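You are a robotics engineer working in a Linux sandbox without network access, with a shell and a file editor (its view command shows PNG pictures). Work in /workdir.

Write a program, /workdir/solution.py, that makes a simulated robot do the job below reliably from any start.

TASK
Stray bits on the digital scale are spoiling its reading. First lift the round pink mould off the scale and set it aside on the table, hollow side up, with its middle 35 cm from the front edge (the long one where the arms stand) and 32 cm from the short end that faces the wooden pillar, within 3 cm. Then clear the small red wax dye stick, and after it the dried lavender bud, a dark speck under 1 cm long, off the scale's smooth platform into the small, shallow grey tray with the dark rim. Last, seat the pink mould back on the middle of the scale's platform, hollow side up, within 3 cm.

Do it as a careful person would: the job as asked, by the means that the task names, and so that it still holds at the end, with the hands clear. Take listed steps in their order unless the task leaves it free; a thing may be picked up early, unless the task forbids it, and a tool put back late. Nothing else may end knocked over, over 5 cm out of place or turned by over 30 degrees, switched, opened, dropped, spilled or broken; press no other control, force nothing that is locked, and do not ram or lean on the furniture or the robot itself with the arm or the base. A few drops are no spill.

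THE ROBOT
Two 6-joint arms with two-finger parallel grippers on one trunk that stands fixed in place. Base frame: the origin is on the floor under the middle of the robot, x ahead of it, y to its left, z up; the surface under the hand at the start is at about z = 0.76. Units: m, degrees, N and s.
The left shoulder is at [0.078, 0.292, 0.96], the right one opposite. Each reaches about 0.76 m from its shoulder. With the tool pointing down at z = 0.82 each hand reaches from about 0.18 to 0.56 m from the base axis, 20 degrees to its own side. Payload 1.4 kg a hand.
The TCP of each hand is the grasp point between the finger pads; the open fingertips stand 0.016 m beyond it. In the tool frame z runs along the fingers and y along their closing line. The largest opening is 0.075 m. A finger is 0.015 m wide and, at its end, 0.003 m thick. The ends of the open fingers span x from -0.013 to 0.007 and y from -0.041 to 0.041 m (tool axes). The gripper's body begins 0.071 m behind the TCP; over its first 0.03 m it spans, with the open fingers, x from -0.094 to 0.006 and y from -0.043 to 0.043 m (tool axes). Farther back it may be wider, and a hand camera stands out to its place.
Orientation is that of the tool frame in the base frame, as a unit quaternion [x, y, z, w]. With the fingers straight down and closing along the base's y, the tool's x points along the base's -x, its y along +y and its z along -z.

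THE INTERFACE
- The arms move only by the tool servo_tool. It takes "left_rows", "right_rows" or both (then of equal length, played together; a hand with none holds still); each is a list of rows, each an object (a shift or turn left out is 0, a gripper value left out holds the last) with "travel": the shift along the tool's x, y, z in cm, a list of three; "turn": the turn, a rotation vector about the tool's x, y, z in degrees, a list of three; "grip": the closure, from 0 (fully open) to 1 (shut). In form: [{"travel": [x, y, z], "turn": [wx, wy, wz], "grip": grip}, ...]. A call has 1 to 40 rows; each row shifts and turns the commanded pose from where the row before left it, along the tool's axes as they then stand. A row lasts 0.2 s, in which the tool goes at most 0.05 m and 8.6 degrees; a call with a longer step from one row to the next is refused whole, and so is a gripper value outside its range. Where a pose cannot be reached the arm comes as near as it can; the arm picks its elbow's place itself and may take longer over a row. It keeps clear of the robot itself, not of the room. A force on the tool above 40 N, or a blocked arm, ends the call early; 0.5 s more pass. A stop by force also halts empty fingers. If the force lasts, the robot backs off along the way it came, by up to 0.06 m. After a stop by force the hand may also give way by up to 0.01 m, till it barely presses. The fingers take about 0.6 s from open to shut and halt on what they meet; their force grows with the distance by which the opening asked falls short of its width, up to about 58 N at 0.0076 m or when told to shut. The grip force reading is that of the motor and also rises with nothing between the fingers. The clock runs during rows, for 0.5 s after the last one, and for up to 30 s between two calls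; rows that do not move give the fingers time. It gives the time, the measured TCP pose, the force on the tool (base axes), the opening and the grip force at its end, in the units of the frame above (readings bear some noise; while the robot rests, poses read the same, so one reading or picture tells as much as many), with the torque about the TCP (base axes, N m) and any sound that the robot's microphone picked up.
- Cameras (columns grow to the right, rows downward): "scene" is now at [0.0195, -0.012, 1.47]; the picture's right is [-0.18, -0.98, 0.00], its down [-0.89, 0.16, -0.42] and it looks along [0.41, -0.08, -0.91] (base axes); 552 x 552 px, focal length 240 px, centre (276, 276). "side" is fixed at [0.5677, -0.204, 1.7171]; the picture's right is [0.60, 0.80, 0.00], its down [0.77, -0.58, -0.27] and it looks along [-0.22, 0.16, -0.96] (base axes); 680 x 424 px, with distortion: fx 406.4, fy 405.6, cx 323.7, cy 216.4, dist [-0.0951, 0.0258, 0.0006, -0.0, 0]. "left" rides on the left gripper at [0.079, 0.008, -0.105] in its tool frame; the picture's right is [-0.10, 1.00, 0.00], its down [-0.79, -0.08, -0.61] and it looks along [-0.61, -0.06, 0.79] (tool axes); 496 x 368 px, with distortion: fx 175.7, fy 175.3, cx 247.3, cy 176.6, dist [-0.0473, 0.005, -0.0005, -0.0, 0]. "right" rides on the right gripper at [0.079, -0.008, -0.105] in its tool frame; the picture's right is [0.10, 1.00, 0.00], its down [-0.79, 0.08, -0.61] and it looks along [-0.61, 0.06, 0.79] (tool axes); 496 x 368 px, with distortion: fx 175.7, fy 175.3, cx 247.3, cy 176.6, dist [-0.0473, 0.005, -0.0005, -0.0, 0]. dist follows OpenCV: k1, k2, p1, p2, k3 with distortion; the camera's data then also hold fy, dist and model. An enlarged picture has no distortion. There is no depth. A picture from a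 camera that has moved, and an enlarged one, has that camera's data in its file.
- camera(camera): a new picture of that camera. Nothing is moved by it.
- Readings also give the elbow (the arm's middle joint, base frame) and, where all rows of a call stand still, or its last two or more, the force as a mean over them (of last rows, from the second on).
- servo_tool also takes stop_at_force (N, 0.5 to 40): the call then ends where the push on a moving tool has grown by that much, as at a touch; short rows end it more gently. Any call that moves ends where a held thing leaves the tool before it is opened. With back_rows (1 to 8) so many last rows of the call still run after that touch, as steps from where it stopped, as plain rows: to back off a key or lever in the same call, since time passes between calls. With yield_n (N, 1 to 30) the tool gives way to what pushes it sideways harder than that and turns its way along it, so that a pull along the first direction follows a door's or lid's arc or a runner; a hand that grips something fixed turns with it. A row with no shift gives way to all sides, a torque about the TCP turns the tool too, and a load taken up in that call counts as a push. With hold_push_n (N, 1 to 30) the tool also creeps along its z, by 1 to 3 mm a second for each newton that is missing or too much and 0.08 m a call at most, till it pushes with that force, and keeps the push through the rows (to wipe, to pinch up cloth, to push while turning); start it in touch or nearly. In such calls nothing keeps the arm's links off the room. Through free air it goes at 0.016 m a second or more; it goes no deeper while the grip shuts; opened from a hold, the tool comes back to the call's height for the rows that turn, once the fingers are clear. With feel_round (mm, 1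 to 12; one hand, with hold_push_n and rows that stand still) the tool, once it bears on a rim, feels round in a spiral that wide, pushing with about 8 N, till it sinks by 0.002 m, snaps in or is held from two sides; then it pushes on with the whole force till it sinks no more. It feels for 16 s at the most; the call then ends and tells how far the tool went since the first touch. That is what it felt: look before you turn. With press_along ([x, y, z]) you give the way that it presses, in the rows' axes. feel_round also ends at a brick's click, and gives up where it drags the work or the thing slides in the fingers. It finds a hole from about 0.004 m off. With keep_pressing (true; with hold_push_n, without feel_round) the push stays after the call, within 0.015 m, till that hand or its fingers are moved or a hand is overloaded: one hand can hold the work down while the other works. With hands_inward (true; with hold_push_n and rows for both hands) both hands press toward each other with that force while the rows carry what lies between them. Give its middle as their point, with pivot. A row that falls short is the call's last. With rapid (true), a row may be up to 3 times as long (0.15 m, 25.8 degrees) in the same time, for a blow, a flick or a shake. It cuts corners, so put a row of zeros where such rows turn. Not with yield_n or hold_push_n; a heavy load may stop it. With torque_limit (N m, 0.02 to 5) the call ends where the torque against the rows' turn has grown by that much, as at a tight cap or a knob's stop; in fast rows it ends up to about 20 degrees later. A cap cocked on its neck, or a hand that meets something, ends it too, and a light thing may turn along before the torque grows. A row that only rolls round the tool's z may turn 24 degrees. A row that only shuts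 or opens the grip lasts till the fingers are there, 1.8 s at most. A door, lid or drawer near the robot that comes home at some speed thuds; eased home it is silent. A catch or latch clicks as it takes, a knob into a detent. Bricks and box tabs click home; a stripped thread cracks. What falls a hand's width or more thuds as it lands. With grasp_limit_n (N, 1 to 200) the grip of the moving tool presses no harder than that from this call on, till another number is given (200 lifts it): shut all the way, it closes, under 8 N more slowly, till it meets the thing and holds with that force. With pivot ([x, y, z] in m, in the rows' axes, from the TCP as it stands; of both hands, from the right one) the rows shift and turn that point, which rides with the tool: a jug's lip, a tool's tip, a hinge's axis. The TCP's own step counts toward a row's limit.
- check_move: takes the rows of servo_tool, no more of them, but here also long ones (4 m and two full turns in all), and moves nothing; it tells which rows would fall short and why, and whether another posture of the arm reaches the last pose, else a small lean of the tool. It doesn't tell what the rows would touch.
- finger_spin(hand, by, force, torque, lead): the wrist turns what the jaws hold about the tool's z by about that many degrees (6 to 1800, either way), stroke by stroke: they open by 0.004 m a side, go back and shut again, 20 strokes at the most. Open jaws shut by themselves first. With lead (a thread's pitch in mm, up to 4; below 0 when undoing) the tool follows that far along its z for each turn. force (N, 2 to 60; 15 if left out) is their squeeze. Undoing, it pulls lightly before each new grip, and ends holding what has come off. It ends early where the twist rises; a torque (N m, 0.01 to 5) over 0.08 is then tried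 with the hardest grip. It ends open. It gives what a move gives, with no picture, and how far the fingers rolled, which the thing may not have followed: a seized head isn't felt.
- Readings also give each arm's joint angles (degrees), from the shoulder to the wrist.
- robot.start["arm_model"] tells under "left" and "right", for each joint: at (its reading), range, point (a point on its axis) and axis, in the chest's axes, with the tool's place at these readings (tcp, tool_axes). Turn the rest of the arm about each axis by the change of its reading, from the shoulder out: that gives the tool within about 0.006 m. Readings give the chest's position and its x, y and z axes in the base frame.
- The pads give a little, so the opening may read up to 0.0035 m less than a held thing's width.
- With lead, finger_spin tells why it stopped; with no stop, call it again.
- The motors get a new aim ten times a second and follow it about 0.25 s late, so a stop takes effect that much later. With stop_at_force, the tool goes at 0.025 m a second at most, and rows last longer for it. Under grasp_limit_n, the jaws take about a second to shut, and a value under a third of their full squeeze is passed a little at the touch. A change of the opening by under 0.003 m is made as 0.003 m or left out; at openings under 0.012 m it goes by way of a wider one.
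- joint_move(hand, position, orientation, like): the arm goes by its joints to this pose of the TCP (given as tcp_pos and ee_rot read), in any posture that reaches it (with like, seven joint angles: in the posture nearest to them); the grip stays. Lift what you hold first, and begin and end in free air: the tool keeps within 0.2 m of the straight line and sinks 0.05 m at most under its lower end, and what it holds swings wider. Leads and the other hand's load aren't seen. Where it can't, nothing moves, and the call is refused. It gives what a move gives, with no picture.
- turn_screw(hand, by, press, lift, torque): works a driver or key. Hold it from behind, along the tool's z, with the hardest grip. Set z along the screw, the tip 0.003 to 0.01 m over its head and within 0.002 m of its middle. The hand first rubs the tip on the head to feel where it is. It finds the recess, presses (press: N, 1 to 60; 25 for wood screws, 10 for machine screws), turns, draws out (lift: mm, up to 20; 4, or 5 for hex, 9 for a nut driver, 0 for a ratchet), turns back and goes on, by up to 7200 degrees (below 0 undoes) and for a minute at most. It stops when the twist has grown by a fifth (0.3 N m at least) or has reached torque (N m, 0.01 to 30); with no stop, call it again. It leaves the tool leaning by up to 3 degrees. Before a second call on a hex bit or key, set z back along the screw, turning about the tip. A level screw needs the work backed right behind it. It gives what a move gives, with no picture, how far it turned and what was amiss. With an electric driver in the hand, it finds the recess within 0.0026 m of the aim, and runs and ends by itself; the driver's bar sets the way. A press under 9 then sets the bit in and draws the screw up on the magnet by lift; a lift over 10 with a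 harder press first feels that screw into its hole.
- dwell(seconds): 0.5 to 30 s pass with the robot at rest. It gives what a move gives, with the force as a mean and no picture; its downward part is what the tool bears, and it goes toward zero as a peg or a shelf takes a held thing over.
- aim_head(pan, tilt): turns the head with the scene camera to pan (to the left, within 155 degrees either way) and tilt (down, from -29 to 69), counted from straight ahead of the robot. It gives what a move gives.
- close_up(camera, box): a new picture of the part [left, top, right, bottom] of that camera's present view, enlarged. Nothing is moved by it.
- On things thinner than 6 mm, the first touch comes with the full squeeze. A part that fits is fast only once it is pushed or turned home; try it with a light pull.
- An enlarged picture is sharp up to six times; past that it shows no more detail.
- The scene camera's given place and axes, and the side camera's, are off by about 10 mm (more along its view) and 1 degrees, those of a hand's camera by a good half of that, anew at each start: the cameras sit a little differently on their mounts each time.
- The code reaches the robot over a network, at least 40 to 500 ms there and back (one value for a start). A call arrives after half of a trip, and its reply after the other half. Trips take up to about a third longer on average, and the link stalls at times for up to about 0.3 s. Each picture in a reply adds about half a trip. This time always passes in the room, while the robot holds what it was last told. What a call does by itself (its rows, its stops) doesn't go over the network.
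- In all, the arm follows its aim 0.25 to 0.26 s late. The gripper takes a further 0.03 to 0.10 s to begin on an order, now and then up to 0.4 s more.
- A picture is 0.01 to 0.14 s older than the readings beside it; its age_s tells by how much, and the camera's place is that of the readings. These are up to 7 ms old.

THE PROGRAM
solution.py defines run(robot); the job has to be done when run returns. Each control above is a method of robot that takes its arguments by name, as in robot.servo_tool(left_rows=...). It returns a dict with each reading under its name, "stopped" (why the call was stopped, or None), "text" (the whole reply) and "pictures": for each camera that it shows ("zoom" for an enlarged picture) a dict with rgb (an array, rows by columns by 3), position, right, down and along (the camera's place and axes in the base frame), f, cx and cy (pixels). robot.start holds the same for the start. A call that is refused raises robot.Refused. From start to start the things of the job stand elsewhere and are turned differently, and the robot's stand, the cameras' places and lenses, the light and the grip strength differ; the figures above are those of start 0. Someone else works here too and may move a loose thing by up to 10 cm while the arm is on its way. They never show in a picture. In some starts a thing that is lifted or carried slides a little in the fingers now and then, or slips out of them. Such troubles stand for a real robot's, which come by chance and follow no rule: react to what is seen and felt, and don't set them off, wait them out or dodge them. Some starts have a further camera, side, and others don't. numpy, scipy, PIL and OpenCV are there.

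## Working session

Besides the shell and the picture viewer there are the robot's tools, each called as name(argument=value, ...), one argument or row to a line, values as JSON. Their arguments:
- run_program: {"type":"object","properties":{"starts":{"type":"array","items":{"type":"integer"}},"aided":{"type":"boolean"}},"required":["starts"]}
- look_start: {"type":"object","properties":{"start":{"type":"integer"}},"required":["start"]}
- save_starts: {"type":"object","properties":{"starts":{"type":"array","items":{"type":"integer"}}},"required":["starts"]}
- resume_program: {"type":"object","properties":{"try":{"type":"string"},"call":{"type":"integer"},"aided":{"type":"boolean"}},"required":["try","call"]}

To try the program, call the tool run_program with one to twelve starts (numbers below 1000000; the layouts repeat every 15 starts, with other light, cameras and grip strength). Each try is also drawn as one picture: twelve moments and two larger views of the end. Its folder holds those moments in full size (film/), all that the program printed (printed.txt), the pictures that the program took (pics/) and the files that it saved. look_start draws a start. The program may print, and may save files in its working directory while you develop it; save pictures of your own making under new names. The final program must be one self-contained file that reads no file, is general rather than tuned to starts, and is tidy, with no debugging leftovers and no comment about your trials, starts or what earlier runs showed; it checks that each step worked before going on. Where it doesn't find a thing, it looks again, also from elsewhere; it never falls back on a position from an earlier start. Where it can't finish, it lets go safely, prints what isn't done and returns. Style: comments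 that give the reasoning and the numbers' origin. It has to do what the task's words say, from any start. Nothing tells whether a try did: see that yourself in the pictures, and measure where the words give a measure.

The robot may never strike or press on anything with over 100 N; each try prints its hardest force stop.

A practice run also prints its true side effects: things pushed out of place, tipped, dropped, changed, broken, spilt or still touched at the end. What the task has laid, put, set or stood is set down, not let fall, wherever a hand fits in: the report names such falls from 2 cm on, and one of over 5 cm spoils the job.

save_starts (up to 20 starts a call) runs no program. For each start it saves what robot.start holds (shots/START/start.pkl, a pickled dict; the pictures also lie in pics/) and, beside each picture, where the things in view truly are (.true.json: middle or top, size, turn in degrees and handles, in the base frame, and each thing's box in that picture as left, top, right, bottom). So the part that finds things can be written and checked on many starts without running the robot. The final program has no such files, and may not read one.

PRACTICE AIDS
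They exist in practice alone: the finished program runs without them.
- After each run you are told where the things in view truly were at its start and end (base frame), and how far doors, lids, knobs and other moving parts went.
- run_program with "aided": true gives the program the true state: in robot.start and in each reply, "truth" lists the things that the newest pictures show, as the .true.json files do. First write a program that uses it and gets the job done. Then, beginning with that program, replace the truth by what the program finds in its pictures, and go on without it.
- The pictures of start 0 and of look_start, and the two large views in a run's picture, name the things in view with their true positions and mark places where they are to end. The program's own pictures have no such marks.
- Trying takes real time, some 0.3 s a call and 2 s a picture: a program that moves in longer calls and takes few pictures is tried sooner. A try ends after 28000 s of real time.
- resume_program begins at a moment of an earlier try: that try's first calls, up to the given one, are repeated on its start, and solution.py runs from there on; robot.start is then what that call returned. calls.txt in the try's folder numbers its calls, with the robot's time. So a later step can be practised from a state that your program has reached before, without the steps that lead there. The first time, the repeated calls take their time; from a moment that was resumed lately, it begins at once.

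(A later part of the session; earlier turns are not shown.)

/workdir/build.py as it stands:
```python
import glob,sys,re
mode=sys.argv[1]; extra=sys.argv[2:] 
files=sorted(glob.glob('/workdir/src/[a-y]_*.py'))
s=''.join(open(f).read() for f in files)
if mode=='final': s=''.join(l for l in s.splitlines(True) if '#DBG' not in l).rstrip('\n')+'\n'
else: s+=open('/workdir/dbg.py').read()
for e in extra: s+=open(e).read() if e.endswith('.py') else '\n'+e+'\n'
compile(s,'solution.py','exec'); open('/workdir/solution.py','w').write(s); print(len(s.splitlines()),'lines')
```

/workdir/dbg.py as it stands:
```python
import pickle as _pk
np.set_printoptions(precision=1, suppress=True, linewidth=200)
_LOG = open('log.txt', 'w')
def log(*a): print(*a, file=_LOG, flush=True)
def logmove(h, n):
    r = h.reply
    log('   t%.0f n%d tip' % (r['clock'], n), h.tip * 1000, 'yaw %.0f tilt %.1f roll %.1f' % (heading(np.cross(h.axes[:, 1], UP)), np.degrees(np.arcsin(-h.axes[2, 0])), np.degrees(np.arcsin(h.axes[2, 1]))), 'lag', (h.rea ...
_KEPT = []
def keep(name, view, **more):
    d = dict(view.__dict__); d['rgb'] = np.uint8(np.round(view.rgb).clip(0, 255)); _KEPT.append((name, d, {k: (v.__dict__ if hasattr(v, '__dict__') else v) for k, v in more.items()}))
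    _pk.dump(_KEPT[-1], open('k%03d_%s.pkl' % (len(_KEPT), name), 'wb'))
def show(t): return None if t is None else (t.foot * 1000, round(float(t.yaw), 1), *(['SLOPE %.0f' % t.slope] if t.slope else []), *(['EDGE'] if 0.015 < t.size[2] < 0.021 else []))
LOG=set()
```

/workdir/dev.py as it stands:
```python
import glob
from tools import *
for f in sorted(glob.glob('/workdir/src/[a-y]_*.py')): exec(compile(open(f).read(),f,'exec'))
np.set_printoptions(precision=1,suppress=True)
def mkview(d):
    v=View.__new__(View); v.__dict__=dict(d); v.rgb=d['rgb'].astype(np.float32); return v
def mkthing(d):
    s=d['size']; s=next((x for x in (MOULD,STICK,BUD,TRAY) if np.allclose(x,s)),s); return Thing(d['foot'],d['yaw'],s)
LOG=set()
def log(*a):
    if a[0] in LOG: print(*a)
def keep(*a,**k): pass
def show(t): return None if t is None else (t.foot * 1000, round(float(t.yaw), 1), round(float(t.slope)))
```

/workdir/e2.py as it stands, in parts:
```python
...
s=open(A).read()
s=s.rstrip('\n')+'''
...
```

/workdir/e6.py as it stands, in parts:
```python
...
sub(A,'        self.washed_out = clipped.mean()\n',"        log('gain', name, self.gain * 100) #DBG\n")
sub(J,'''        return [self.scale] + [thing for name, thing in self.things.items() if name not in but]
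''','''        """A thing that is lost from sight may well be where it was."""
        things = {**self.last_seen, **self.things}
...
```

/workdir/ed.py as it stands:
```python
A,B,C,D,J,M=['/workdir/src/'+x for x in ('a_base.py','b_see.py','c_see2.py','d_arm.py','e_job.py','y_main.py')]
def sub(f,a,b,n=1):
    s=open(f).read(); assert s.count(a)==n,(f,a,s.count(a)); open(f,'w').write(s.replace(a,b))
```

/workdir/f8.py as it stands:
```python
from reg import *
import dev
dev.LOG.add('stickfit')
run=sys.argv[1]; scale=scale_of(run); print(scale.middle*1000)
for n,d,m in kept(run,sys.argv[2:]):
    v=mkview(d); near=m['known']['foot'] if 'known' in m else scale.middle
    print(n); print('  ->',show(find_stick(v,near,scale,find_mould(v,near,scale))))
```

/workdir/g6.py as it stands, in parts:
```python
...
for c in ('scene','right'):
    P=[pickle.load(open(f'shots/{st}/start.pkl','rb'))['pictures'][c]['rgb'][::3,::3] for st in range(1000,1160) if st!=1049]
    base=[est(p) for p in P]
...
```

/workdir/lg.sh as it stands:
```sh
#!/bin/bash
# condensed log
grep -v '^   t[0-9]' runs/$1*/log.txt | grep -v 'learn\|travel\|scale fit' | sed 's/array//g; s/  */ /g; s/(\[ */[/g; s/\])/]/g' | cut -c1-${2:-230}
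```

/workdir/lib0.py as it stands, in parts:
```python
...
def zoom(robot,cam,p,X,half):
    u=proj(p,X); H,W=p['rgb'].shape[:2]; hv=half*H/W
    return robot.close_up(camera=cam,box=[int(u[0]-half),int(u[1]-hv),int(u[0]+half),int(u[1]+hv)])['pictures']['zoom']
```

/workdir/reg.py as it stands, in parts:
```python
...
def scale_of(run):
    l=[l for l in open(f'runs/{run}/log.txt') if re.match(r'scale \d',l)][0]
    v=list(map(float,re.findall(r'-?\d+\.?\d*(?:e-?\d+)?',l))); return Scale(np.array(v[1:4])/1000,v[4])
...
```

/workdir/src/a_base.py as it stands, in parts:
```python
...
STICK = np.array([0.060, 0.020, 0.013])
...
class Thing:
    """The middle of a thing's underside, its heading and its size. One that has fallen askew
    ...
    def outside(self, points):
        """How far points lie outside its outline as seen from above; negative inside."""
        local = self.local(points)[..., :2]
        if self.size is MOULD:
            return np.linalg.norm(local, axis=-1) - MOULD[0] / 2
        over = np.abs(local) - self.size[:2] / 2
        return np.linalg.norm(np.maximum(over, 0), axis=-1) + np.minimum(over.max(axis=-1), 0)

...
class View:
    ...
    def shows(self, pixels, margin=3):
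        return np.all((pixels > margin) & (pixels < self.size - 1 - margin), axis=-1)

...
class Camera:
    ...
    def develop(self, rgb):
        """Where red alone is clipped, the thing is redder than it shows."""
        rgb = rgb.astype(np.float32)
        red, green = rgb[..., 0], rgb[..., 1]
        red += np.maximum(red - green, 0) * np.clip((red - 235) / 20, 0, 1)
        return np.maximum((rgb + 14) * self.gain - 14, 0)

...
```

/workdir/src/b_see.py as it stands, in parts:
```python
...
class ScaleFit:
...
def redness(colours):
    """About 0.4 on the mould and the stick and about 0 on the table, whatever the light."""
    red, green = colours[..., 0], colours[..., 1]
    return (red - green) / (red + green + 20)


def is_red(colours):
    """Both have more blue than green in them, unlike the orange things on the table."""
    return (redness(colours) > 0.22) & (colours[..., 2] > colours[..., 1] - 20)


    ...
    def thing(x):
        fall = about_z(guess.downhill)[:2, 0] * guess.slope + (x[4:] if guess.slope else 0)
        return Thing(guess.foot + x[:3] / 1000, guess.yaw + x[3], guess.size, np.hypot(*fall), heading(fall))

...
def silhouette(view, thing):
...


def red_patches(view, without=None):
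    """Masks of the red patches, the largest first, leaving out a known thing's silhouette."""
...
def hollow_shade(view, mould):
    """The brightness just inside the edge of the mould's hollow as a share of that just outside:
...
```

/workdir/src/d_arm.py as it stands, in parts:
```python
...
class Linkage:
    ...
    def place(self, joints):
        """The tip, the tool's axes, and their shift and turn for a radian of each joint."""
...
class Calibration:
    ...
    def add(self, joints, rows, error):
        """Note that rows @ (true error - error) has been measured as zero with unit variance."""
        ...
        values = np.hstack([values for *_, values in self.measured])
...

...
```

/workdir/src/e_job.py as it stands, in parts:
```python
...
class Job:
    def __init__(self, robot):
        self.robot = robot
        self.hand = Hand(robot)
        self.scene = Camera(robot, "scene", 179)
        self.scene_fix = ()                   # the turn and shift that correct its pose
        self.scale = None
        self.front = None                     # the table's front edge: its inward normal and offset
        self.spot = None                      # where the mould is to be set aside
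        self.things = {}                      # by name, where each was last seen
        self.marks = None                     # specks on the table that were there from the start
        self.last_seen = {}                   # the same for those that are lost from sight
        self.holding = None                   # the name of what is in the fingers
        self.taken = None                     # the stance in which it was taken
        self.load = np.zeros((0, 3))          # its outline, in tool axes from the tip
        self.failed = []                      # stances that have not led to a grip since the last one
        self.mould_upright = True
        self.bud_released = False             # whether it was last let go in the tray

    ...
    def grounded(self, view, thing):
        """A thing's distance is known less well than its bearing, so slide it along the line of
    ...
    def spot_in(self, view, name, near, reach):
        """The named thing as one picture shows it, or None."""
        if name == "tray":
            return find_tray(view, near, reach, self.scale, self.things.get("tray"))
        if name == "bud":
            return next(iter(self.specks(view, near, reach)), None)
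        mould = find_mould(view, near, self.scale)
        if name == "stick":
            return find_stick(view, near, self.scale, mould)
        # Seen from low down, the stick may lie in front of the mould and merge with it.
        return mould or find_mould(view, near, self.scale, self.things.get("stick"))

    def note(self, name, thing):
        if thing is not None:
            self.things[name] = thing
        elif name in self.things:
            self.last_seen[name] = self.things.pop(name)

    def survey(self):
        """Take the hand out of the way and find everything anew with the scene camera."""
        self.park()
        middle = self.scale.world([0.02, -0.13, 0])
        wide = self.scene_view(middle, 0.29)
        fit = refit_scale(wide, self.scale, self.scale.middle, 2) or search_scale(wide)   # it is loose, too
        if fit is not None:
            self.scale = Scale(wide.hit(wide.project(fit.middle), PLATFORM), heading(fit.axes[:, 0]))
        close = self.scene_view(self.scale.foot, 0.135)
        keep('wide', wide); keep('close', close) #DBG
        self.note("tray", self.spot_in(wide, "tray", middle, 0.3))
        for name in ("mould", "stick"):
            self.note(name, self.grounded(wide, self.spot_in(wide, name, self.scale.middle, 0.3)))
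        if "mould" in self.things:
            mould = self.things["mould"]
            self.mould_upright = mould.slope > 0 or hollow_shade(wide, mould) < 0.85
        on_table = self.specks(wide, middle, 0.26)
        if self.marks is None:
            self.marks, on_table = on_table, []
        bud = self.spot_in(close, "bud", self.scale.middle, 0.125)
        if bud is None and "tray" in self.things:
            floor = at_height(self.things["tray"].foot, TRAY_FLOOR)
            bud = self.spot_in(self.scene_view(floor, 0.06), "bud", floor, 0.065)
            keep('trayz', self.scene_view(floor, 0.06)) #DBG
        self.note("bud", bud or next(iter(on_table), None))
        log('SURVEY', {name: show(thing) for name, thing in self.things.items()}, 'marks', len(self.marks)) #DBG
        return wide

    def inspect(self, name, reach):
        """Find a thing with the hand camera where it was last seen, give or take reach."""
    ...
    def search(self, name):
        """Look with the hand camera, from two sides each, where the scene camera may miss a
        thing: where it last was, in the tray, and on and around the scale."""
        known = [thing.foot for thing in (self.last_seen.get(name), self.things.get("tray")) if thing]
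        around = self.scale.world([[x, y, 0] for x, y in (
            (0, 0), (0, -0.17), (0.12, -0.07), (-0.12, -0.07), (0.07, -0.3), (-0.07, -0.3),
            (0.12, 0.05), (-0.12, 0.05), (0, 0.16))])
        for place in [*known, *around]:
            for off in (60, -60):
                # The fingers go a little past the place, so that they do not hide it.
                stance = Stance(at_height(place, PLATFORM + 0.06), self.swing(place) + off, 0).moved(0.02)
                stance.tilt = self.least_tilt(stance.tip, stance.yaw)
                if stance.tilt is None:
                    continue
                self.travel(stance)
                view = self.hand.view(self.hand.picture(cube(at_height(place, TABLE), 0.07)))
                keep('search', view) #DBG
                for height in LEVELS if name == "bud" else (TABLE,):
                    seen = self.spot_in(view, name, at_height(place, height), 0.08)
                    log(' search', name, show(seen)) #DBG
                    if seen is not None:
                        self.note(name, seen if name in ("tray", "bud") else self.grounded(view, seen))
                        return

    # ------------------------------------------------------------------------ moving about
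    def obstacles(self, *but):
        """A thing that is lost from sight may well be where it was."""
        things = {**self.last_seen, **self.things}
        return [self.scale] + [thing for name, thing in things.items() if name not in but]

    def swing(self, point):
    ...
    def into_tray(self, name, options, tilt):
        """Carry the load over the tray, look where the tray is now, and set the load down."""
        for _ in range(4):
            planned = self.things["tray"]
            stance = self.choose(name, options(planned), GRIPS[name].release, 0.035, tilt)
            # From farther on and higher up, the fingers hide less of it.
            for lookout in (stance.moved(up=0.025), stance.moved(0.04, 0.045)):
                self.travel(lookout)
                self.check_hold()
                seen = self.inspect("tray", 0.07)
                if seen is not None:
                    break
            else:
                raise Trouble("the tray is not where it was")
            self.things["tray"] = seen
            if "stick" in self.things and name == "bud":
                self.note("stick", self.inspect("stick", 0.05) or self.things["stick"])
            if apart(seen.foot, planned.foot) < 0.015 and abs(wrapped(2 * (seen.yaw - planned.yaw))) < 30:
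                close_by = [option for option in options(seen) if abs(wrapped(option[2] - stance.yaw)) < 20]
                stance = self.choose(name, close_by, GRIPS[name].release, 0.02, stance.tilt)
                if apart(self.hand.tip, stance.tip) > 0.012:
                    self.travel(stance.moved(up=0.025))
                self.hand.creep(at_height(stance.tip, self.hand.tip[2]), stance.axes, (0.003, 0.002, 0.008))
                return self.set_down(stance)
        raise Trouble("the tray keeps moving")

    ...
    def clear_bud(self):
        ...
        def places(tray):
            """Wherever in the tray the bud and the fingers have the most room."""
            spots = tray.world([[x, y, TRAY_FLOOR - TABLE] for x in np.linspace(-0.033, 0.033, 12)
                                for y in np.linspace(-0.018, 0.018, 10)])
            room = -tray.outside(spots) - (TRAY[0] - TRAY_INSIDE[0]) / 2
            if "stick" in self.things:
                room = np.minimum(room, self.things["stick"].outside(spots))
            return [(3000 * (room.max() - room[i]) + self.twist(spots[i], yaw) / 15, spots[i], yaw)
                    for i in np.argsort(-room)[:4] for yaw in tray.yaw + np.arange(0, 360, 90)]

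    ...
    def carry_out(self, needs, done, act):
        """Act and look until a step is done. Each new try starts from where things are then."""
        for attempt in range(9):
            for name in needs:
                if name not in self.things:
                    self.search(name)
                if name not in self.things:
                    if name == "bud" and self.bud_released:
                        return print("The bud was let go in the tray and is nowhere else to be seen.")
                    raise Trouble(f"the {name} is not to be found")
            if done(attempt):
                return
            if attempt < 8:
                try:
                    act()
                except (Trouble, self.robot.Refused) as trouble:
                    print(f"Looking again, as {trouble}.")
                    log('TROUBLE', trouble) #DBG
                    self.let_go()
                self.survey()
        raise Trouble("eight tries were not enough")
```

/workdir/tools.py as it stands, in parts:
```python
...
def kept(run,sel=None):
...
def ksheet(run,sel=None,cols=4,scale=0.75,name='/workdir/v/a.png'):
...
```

```bash
cd /workdir && ./lg.sh 034_start51 170 | grep -v "neighbour\|route\|choose\|learn" | awk '!/search bud None/' | head -60; grep -h "^gain\|SPOT\|^edge" runs/034_start10*/log.txt | cut -c1-100
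```

```text
gain right [100.6 101.8 103.5]
gain scene [68.8 72.2 75.1]
scale 101 [339.2 109.5 779. ] -0.23595147179782536
SURVEY {'tray': ([368.8, -186.7, 760. ], -50.2), 'mould': ([339.8, 149.1, 801. ], 0.0), 'stick': ([364.9, 53.9, 801. ], 179.9), 'bud': ([299.2, 58.8, 801. ], 88.4)} marks
tips [ 11.2 0.2 -14.8] [ 0.7 -0. 0.4] 0.45
edge 39 (np.float64(-99.0), [-46.6, -294.3, 0. ])
edge 415 (np.float64(-90.0), [0., -364., 0.])
edge 0 (np.float64(-180.0), [-66., -0., 0.])
edge 5 (np.float64(-180.0), [-26., 0., 0.])
edge 243 (np.float64(-180.0), [-220., -0., 0.])
SPOT from scale [ 130. -195.3 -41. ]
== set the mould aside
 inspect mould ([337.2, 150.7, 804.4], 0.0) was ([339.8, 149.1, 801. ], 0.0)
 inspect mould ([336.5, 150.3, 801.9], 0.0) was ([337.6, 151.9, 801. ], 0.0)
 inspect mould ([337.7, 151.6, 800.4], 0.0) was ([336.7, 150.9, 801. ], 0.0)
 set down True [ 0.4 -0.5 -0.9]
SURVEY {'tray': ([368.8, -186.8, 760. ], -50.3), 'mould': ([468.2, -87.8, 760. ], 0.0), 'stick': ([365. , 53.9, 801. ], 179.8), 'bud': ([299.2, 58.8, 801. ], 89.0)} marks
== clear the stick into the tray
 inspect stick ([364.7, 55.7, 800. ], 0.0) was ([365. , 53.9, 801. ], 179.8)
 inspect stick ([362.8, 55.8, 800.9], 180.2) was ([364.4, 55.7, 801. ], 0.0)
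 inspect tray ([367.3, -189.1, 760. ], -51.2) was ([368.8, -186.8, 760. ], -50.3)
 set down True [-1.3 -0.1 -2.3]
SURVEY {'tray': ([366.2, -188.3, 760. ], -50.4), 'mould': ([468.4, -87.8, 760. ], 0.0), 'bud': ([299.1, 59.2, 801. ], 88.2)} marks 0
 search stick ([371.3, -194.1, 764. ], 129.8)
== clear the bud into the tray
 inspect bud None was ([299.1, 59.2, 801. ], 88.2)
TROUBLE the bud is not where it was
SURVEY {'tray': ([366.2, -188.3, 760. ], -50.4), 'mould': ([468.3, -87.8, 760. ], 0.0), 'bud': ([334.8, 146.1, 801. ], 86.3)} marks 0
 inspect bud ([332.4, 148.9, 801. ], 86.5) was ([334.8, 146.1, 801. ], 86.3)
 inspect bud ([332.1, 150. , 801. ], 87.6) was ([332.4, 148.9, 801. ], 86.5)
 inspect bud ([331.7, 147.1, 801. ], 85.9) was ([332.1, 150. , 801. ], 87.6)
 bud miss [-3.4 0.3 -0.2]
 inspect bud ([331.9, 146.6, 801. ], 87.7) was ([331.7, 147.1, 801. ], 85.9)
 bud miss [-1.6 -0.5 -0.5]
 inspect tray ([364.3, -191.7, 760. ], -49.7) was ([366.2, -188.3, 760. ], -50.4)
 set down True [ 2.8 4.8 11.6]
SURVEY {'tray': ([358. , -193.6, 760. ], -50.5), 'mould': ([468.3, -87.7, 760. ], 0.0)} marks 0
== seat the mould on the scale
 inspect mould ([468.5, -87.8, 757.7], 0.0) was ([468.3, -87.7, 760. ], 0.0)
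 inspect mould ([467. , -88.3, 758.8], 0.0) was ([467.7, -88.3, 760. ], 0.0)
 inspect mould ([466.2, -88.4, 759.7], 0.0) was ([466.3, -88.7, 760. ], 0.0)
TROUBLE a move ended early: stopped in row 7 (right hand): the held thing left the tool; the commanded pose is now the measured one
SURVEY {'tray': ([358. , -193.6, 760. ], -50.5), 'mould': ([401.4, -80.2, 760. ], 0.0)} marks 0
 inspect mould ([400.1, -81.5, 760.9], 0.0) was ([401.4, -80.2, 760. ], 0.0)
 inspect mould ([398.4, -81.8, 760.1], 0.0) was ([400.3, -81.2, 760. ], 0.0)
 inspect mould ([397.8, -81.8, 760.2], 0.0) was ([398.5, -81.7, 760. ], 0.0)
 set down True [ 0.5 0.3 -1.8]
SURVEY {'tray': ([358. , -193.7, 760. ], -50.5), 'mould': ([342.2, 111.4, 801. ], 0.0)} marks 0
== see that stick and bud have stayed in the tray
 search stick ([364.3, -198.7, 764.8], 129.7)
gain right [121.1 102.9  94.3]
gain scene [102.9 107.5 112.8]
edge 386 (np.float64(-90.0), array([   0., -358.,    0.]))
edge 7 (np.float64(-180.0), array([-212.,   -0.,    0.]))
edge 7 (np.float64(-180.0), array([-30.,   0.,   0.]))
edge 226 (np.float64(-180.0), array([-218.,   -0.,    0.]))
SPOT from scale [ 132.  -189.3  -41. ]
gain right [233.8 237.8 242.3]
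gain scene [102.7 100.2 100.1]
edge 387 (np.float64(-90.0), array([   0., -358.,    0.]))
edge 177 (np.float64(-180.0), array([-218.,   -0.,    0.]))
edge 414 (np.float64(-180.0), array([-218.,   -0.,    0.]))
edge 212 (np.float64(-180.0), array([-220.,   -0.,    0.]))
SPOT from scale [ 132.  -189.3  -41. ]
gain right [87.7 88.3 89.4]
gain scene [92.  93.1 94.3]
edge 387 (np.float64(-90.0), array([   0., -358.,    0.]))
edge 222 (np.float64(-180.0), array([-220.,   -0.,    0.]))
edge 408 (np.float64(-180.0), array([-218.,   -0.,    0.]))
edge 189 (np.float64(-180.0), array([-220.,   -0.,    0.]))
SPOT from scale [ 130.  -189.3  -41. ]
```

```bash
cd /workdir && ls runs/034_start51 | grep -E "wide|tray|search" | tr '\n' ' ' | cut -c1-700; python f8.py 034_start51 021_wide 022_wide 020_wide 023_wide 019_wide | head -20
```

```text
k001_wide.pkl k012_wide.pkl k018_tray.pkl k019_wide.pkl k021_search.pkl k023_wide.pkl k029_tray.pkl k030_wide.pkl k032_trayz.pkl k033_search.pkl k034_search.pkl k035_search.pkl k036_search.pkl k037_search.pkl k038_search.pkl k039_search.pkl k040_search.pkl k041_search.pkl k042_search.pkl k043_search.pkl k044_search.pkl k045_search.pkl k046_search.pkl k047_search.pkl k048_search.pkl k049_search.pkl k050_search.pkl k054_wide.pkl k056_trayz.pkl k060_wide.pkl k062_trayz.pkl k063_search.pkl k064_search.pkl k065_search.pkl k066_search.pkl k067_search.pkl k068_search.pkl k069_search.pkl k070_search.pkl k071_search.pkl k072_search.pkl k073_search.pkl k074_search.pkl k075_search.pkl k076_search.pkl k
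[339.2 109.5 801. ]
019_wide
stickfit [ 378.1 -195.9  751.3] yaw 129 down 0 slope 0 mis 0.24 off 8.7 False
stickfit [ 388.9 -204.3  720.9] yaw 129 down 0 slope 0 mis 0.65 off 39.1 False
  -> None
023_wide
stickfit [ 377.6 -195.7  752.4] yaw 130 down 0 slope 0 mis 0.25 off 7.6 False
stickfit [ 387.6 -203.7  723.6] yaw 129 down 0 slope 0 mis 0.61 off 36.4 False
  -> None
```

```bash
cd /workdir && python -c "
from tools import *
import cv2
ksheet('034_start51',['029_','032_','033_','034_','035_','036_','063_','064_'],4,0.75)"
```

```text
(no output)
```

View /workdir/v/a.png

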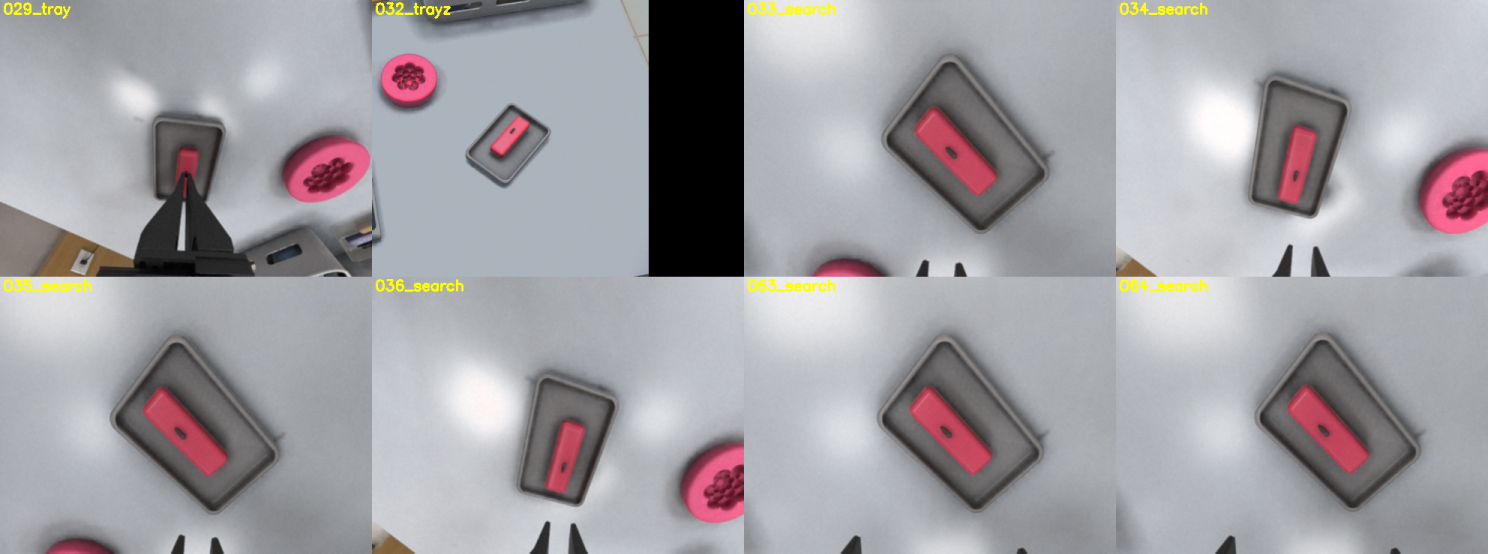

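```bash
cd /workdir && cat > g12.py <<'EOF'
from reg import *
run='034_start51'; scale=scale_of(run)
for n,d,m in kept(run,['019_']):
    v=mkview(d); st=Thing(np.array([.3781,-.1959,.7513]),129,STICK); s=silhouette(v,st)
    print(s.sum(),(s&is_red(v.rgb)).sum(),[ (s&m).sum() for m in red_patches(v)],np.percentile(v.rgb[s],[10,50,90],axis=0),np.percentile(redness(v.rgb[s]),[10,30,50,90])*100)
import glob
for f in sorted(glob.glob('runs/034_start51/pics/*zoom.png')):
    i=cv2.imread(f)
    if i.shape[0]>500: 
        r=redness(i[...,::-1].astype(float)); lab,k=ndimage.label(r>.1); 
        print(f[-12:-9],[(int((lab==j).sum()),np.median(i[lab==j],0)[::-1].astype(int).tolist()) for j in range(1,k+1) if (lab==j).sum()>400][:4])
EOF
python g12.py | head -14
```

```text
701 220 [np.int64(0), np.int64(207)] [[117.  71.  85.]
 [202. 126. 155.]
 [212. 145. 174.]] [14.4 17.1 19.2 34.1]
009 [(896, [254, 159, 194]), (3718, [252, 145, 194])]
010 [(3355, [254, 156, 190]), (13840, [252, 140, 191])]
011 [(751, [253, 159, 195]), (3138, [251, 145, 194])]
012 [(3347, [254, 159, 195]), (13826, [252, 144, 195])]
072 [(2198, [253, 162, 213]), (751, [253, 159, 195])]
073 [(6258, [252, 124, 168]), (3353, [254, 159, 194])]
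114 [(2196, [253, 162, 213]), (616, [248, 159, 189])]
115 [(6258, [253, 124, 169])]
126 [(2197, [253, 162, 213]), (618, [248, 158, 188])]
127 [(6259, [252, 124, 169])]
183 [(2202, [253, 163, 213]), (610, [246, 151, 184])]
```

```bash
cd /workdir && cat > e7.py <<'EOF'
from ed import *
sub(A,'np.clip((red - 235) / 20, 0, 1)','np.clip((red - 220) / 20, 0, 1)')
sub(A,'"""Where red alone is clipped, the thing is redder than it shows."""','"""Where red alone runs into its limit, the thing is redder than it shows."""')
sub(J,'''        self.marks = None                     # specks on the table that were there from the start
        self.last_seen = {}                   # the same for those that are lost from sight
''','''        self.lost = set()                     # the names of those that the last look did not show
        self.marks = None                     # specks on the table that were there from the start
''')
sub(J,'''    def note(self, name, thing):
        if thing is not None:
            self.things[name] = thing
        elif name in self.things:
            self.last_seen[name] = self.things.pop(name)
''','''    def note(self, name, view, seen):
        """Keep what a picture shows of a thing. One that it does not show may well be where it
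        was, so the hand still keeps clear of that place."""
        if seen is None:
            self.lost.add(name)
            return
        self.lost.discard(name)
        self.things[name] = seen if name in ("tray", "bud") else self.grounded(view, seen)
        if name == "mould":
            self.mould_upright = seen.slope > 0 or hollow_shade(view, seen) < 0.85
''')
sub(J,'''        self.note("tray", self.spot_in(wide, "tray", middle, 0.3))
        for name in ("mould", "stick"):
            self.note(name, self.grounded(wide, self.spot_in(wide, name, self.scale.middle, 0.3)))
        if "mould" in self.things:
            mould = self.things["mould"]
            self.mould_upright = mould.slope > 0 or hollow_shade(wide, mould) < 0.85
''','''        for name, near in (("tray", middle), ("mould", self.scale.middle), ("stick", self.scale.middle)):
            self.note(name, wide, self.spot_in(wide, name, near, 0.3))
''')
sub(J,'''self.note("bud", bud or next(iter(on_table), None))''','''self.note("bud", wide, bud or next(iter(on_table), None))''')
sub(J,"""'marks', len(self.marks)) #DBG""","""'marks', len(self.marks), 'LOST ' + str(self.lost) if self.lost else '') #DBG""")
sub(J,'''        known = [thing.foot for thing in (self.last_seen.get(name), self.things.get("tray")) if thing]
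''','''        known = [self.things[other].foot for other in (name, "tray") if other in self.things]
''')
sub(J,'''                        self.note(name, seen if name in ("tray", "bud") else self.grounded(view, seen))
                        return
''','''                        return self.note(name, view, seen)
''')
sub(J,'''        """A thing that is lost from sight may well be where it was."""
        things = {**self.last_seen, **self.things}
        return [self.scale] + [thing for name, thing in things.items() if name not in but]
''','''        return [self.scale] + [thing for name, thing in self.things.items() if name not in but]
''')
sub(J,'''self.note("stick", self.inspect("stick", 0.05) or self.things["stick"])''','''self.things["stick"] = self.inspect("stick", 0.05) or self.things["stick"]''')
sub(J,'''                if name not in self.things:
                    self.search(name)
                if name not in self.things:
''','''                if name in self.lost:
                    self.search(name)
                if name in self.lost:
''')
sub(J,'''            if "stick" in self.things:
                room = np.minimum(room, self.things["stick"].outside(spots))
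''','''            room = np.minimum(room, self.things["stick"].outside(spots))
''')
sub(J,'''if "stick" in self.things and name == "bud":''','''if name == "bud":''')
EOF
python e7.py; grep -n "last_seen" src/*.py; cat > bright.py <<'EOF'

# ---- practice harness: change a camera's exposure
def _expose(rgb, gain):
    v = rgb / 255.; lin = np.where(v <= .04045, v / 12.92, ((v + .055) / 1.055) ** 2.4) * np.array(gain)
    v = np.where(lin <= .0031308, 12.92 * lin, 1.055 * np.maximum(lin, 1e-9) ** (1 / 2.4) - .055)
    return np.clip(np.round(255 * v + np.random.randn(*v.shape) * .7), 0, 255).astype(np.uint8)
class _Wrap:
    def __init__(s, r, gains): s._r, s._g = r, gains
    def __getattr__(s, n): return getattr(s._r, n)
    def _fix(s, reply, cam):
        if cam in s._g:
            for p in reply['pictures'].values(): p['rgb'] = _expose(p['rgb'], s._g[cam])
        return reply
    def camera(s, camera): return s._fix(s._r.camera(camera=camera), camera)
    def close_up(s, camera, box): return s._fix(s._r.close_up(camera=camera, box=box), camera)
_run0 = run
def run(robot):
    now = robot.start['pictures']['scene']['rgb'][::46, ::46].astype(float)
    gains = min(PLAN, key=lambda item: np.abs(np.array(item[0]) - now).mean())[1]
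    log('GAINS', gains); print('GAINS', gains)
    _run0(_Wrap(robot, gains))
EOF
cat > mkplan.py <<'EOF'
import sys,cv2,glob,os
plan=eval(sys.argv[1]); out=[]
for st,g in plan.items():
    f=f'shots/{st}/pics/000_scene.png' if os.path.exists(f'shots/{st}') else glob.glob(f'runs/*_start{st}/pics/000_scene.png')[0]
    out.append((cv2.imread(f)[::46,::46,::-1].tolist(),g))
open('plan.py','w').write('\nPLAN = '+repr(out)+'\n')
EOF
python mkplan.py "{51:{},1000:{'scene':3},1001:{'scene':4},1002:{'right':3},1003:{'right':4},1004:{'scene':.11},1005:{'right':[1.35,1,.72]},1007:{'right':.08}}" && python build.py dev bright.py plan.py
```

```text
1894 lines
```

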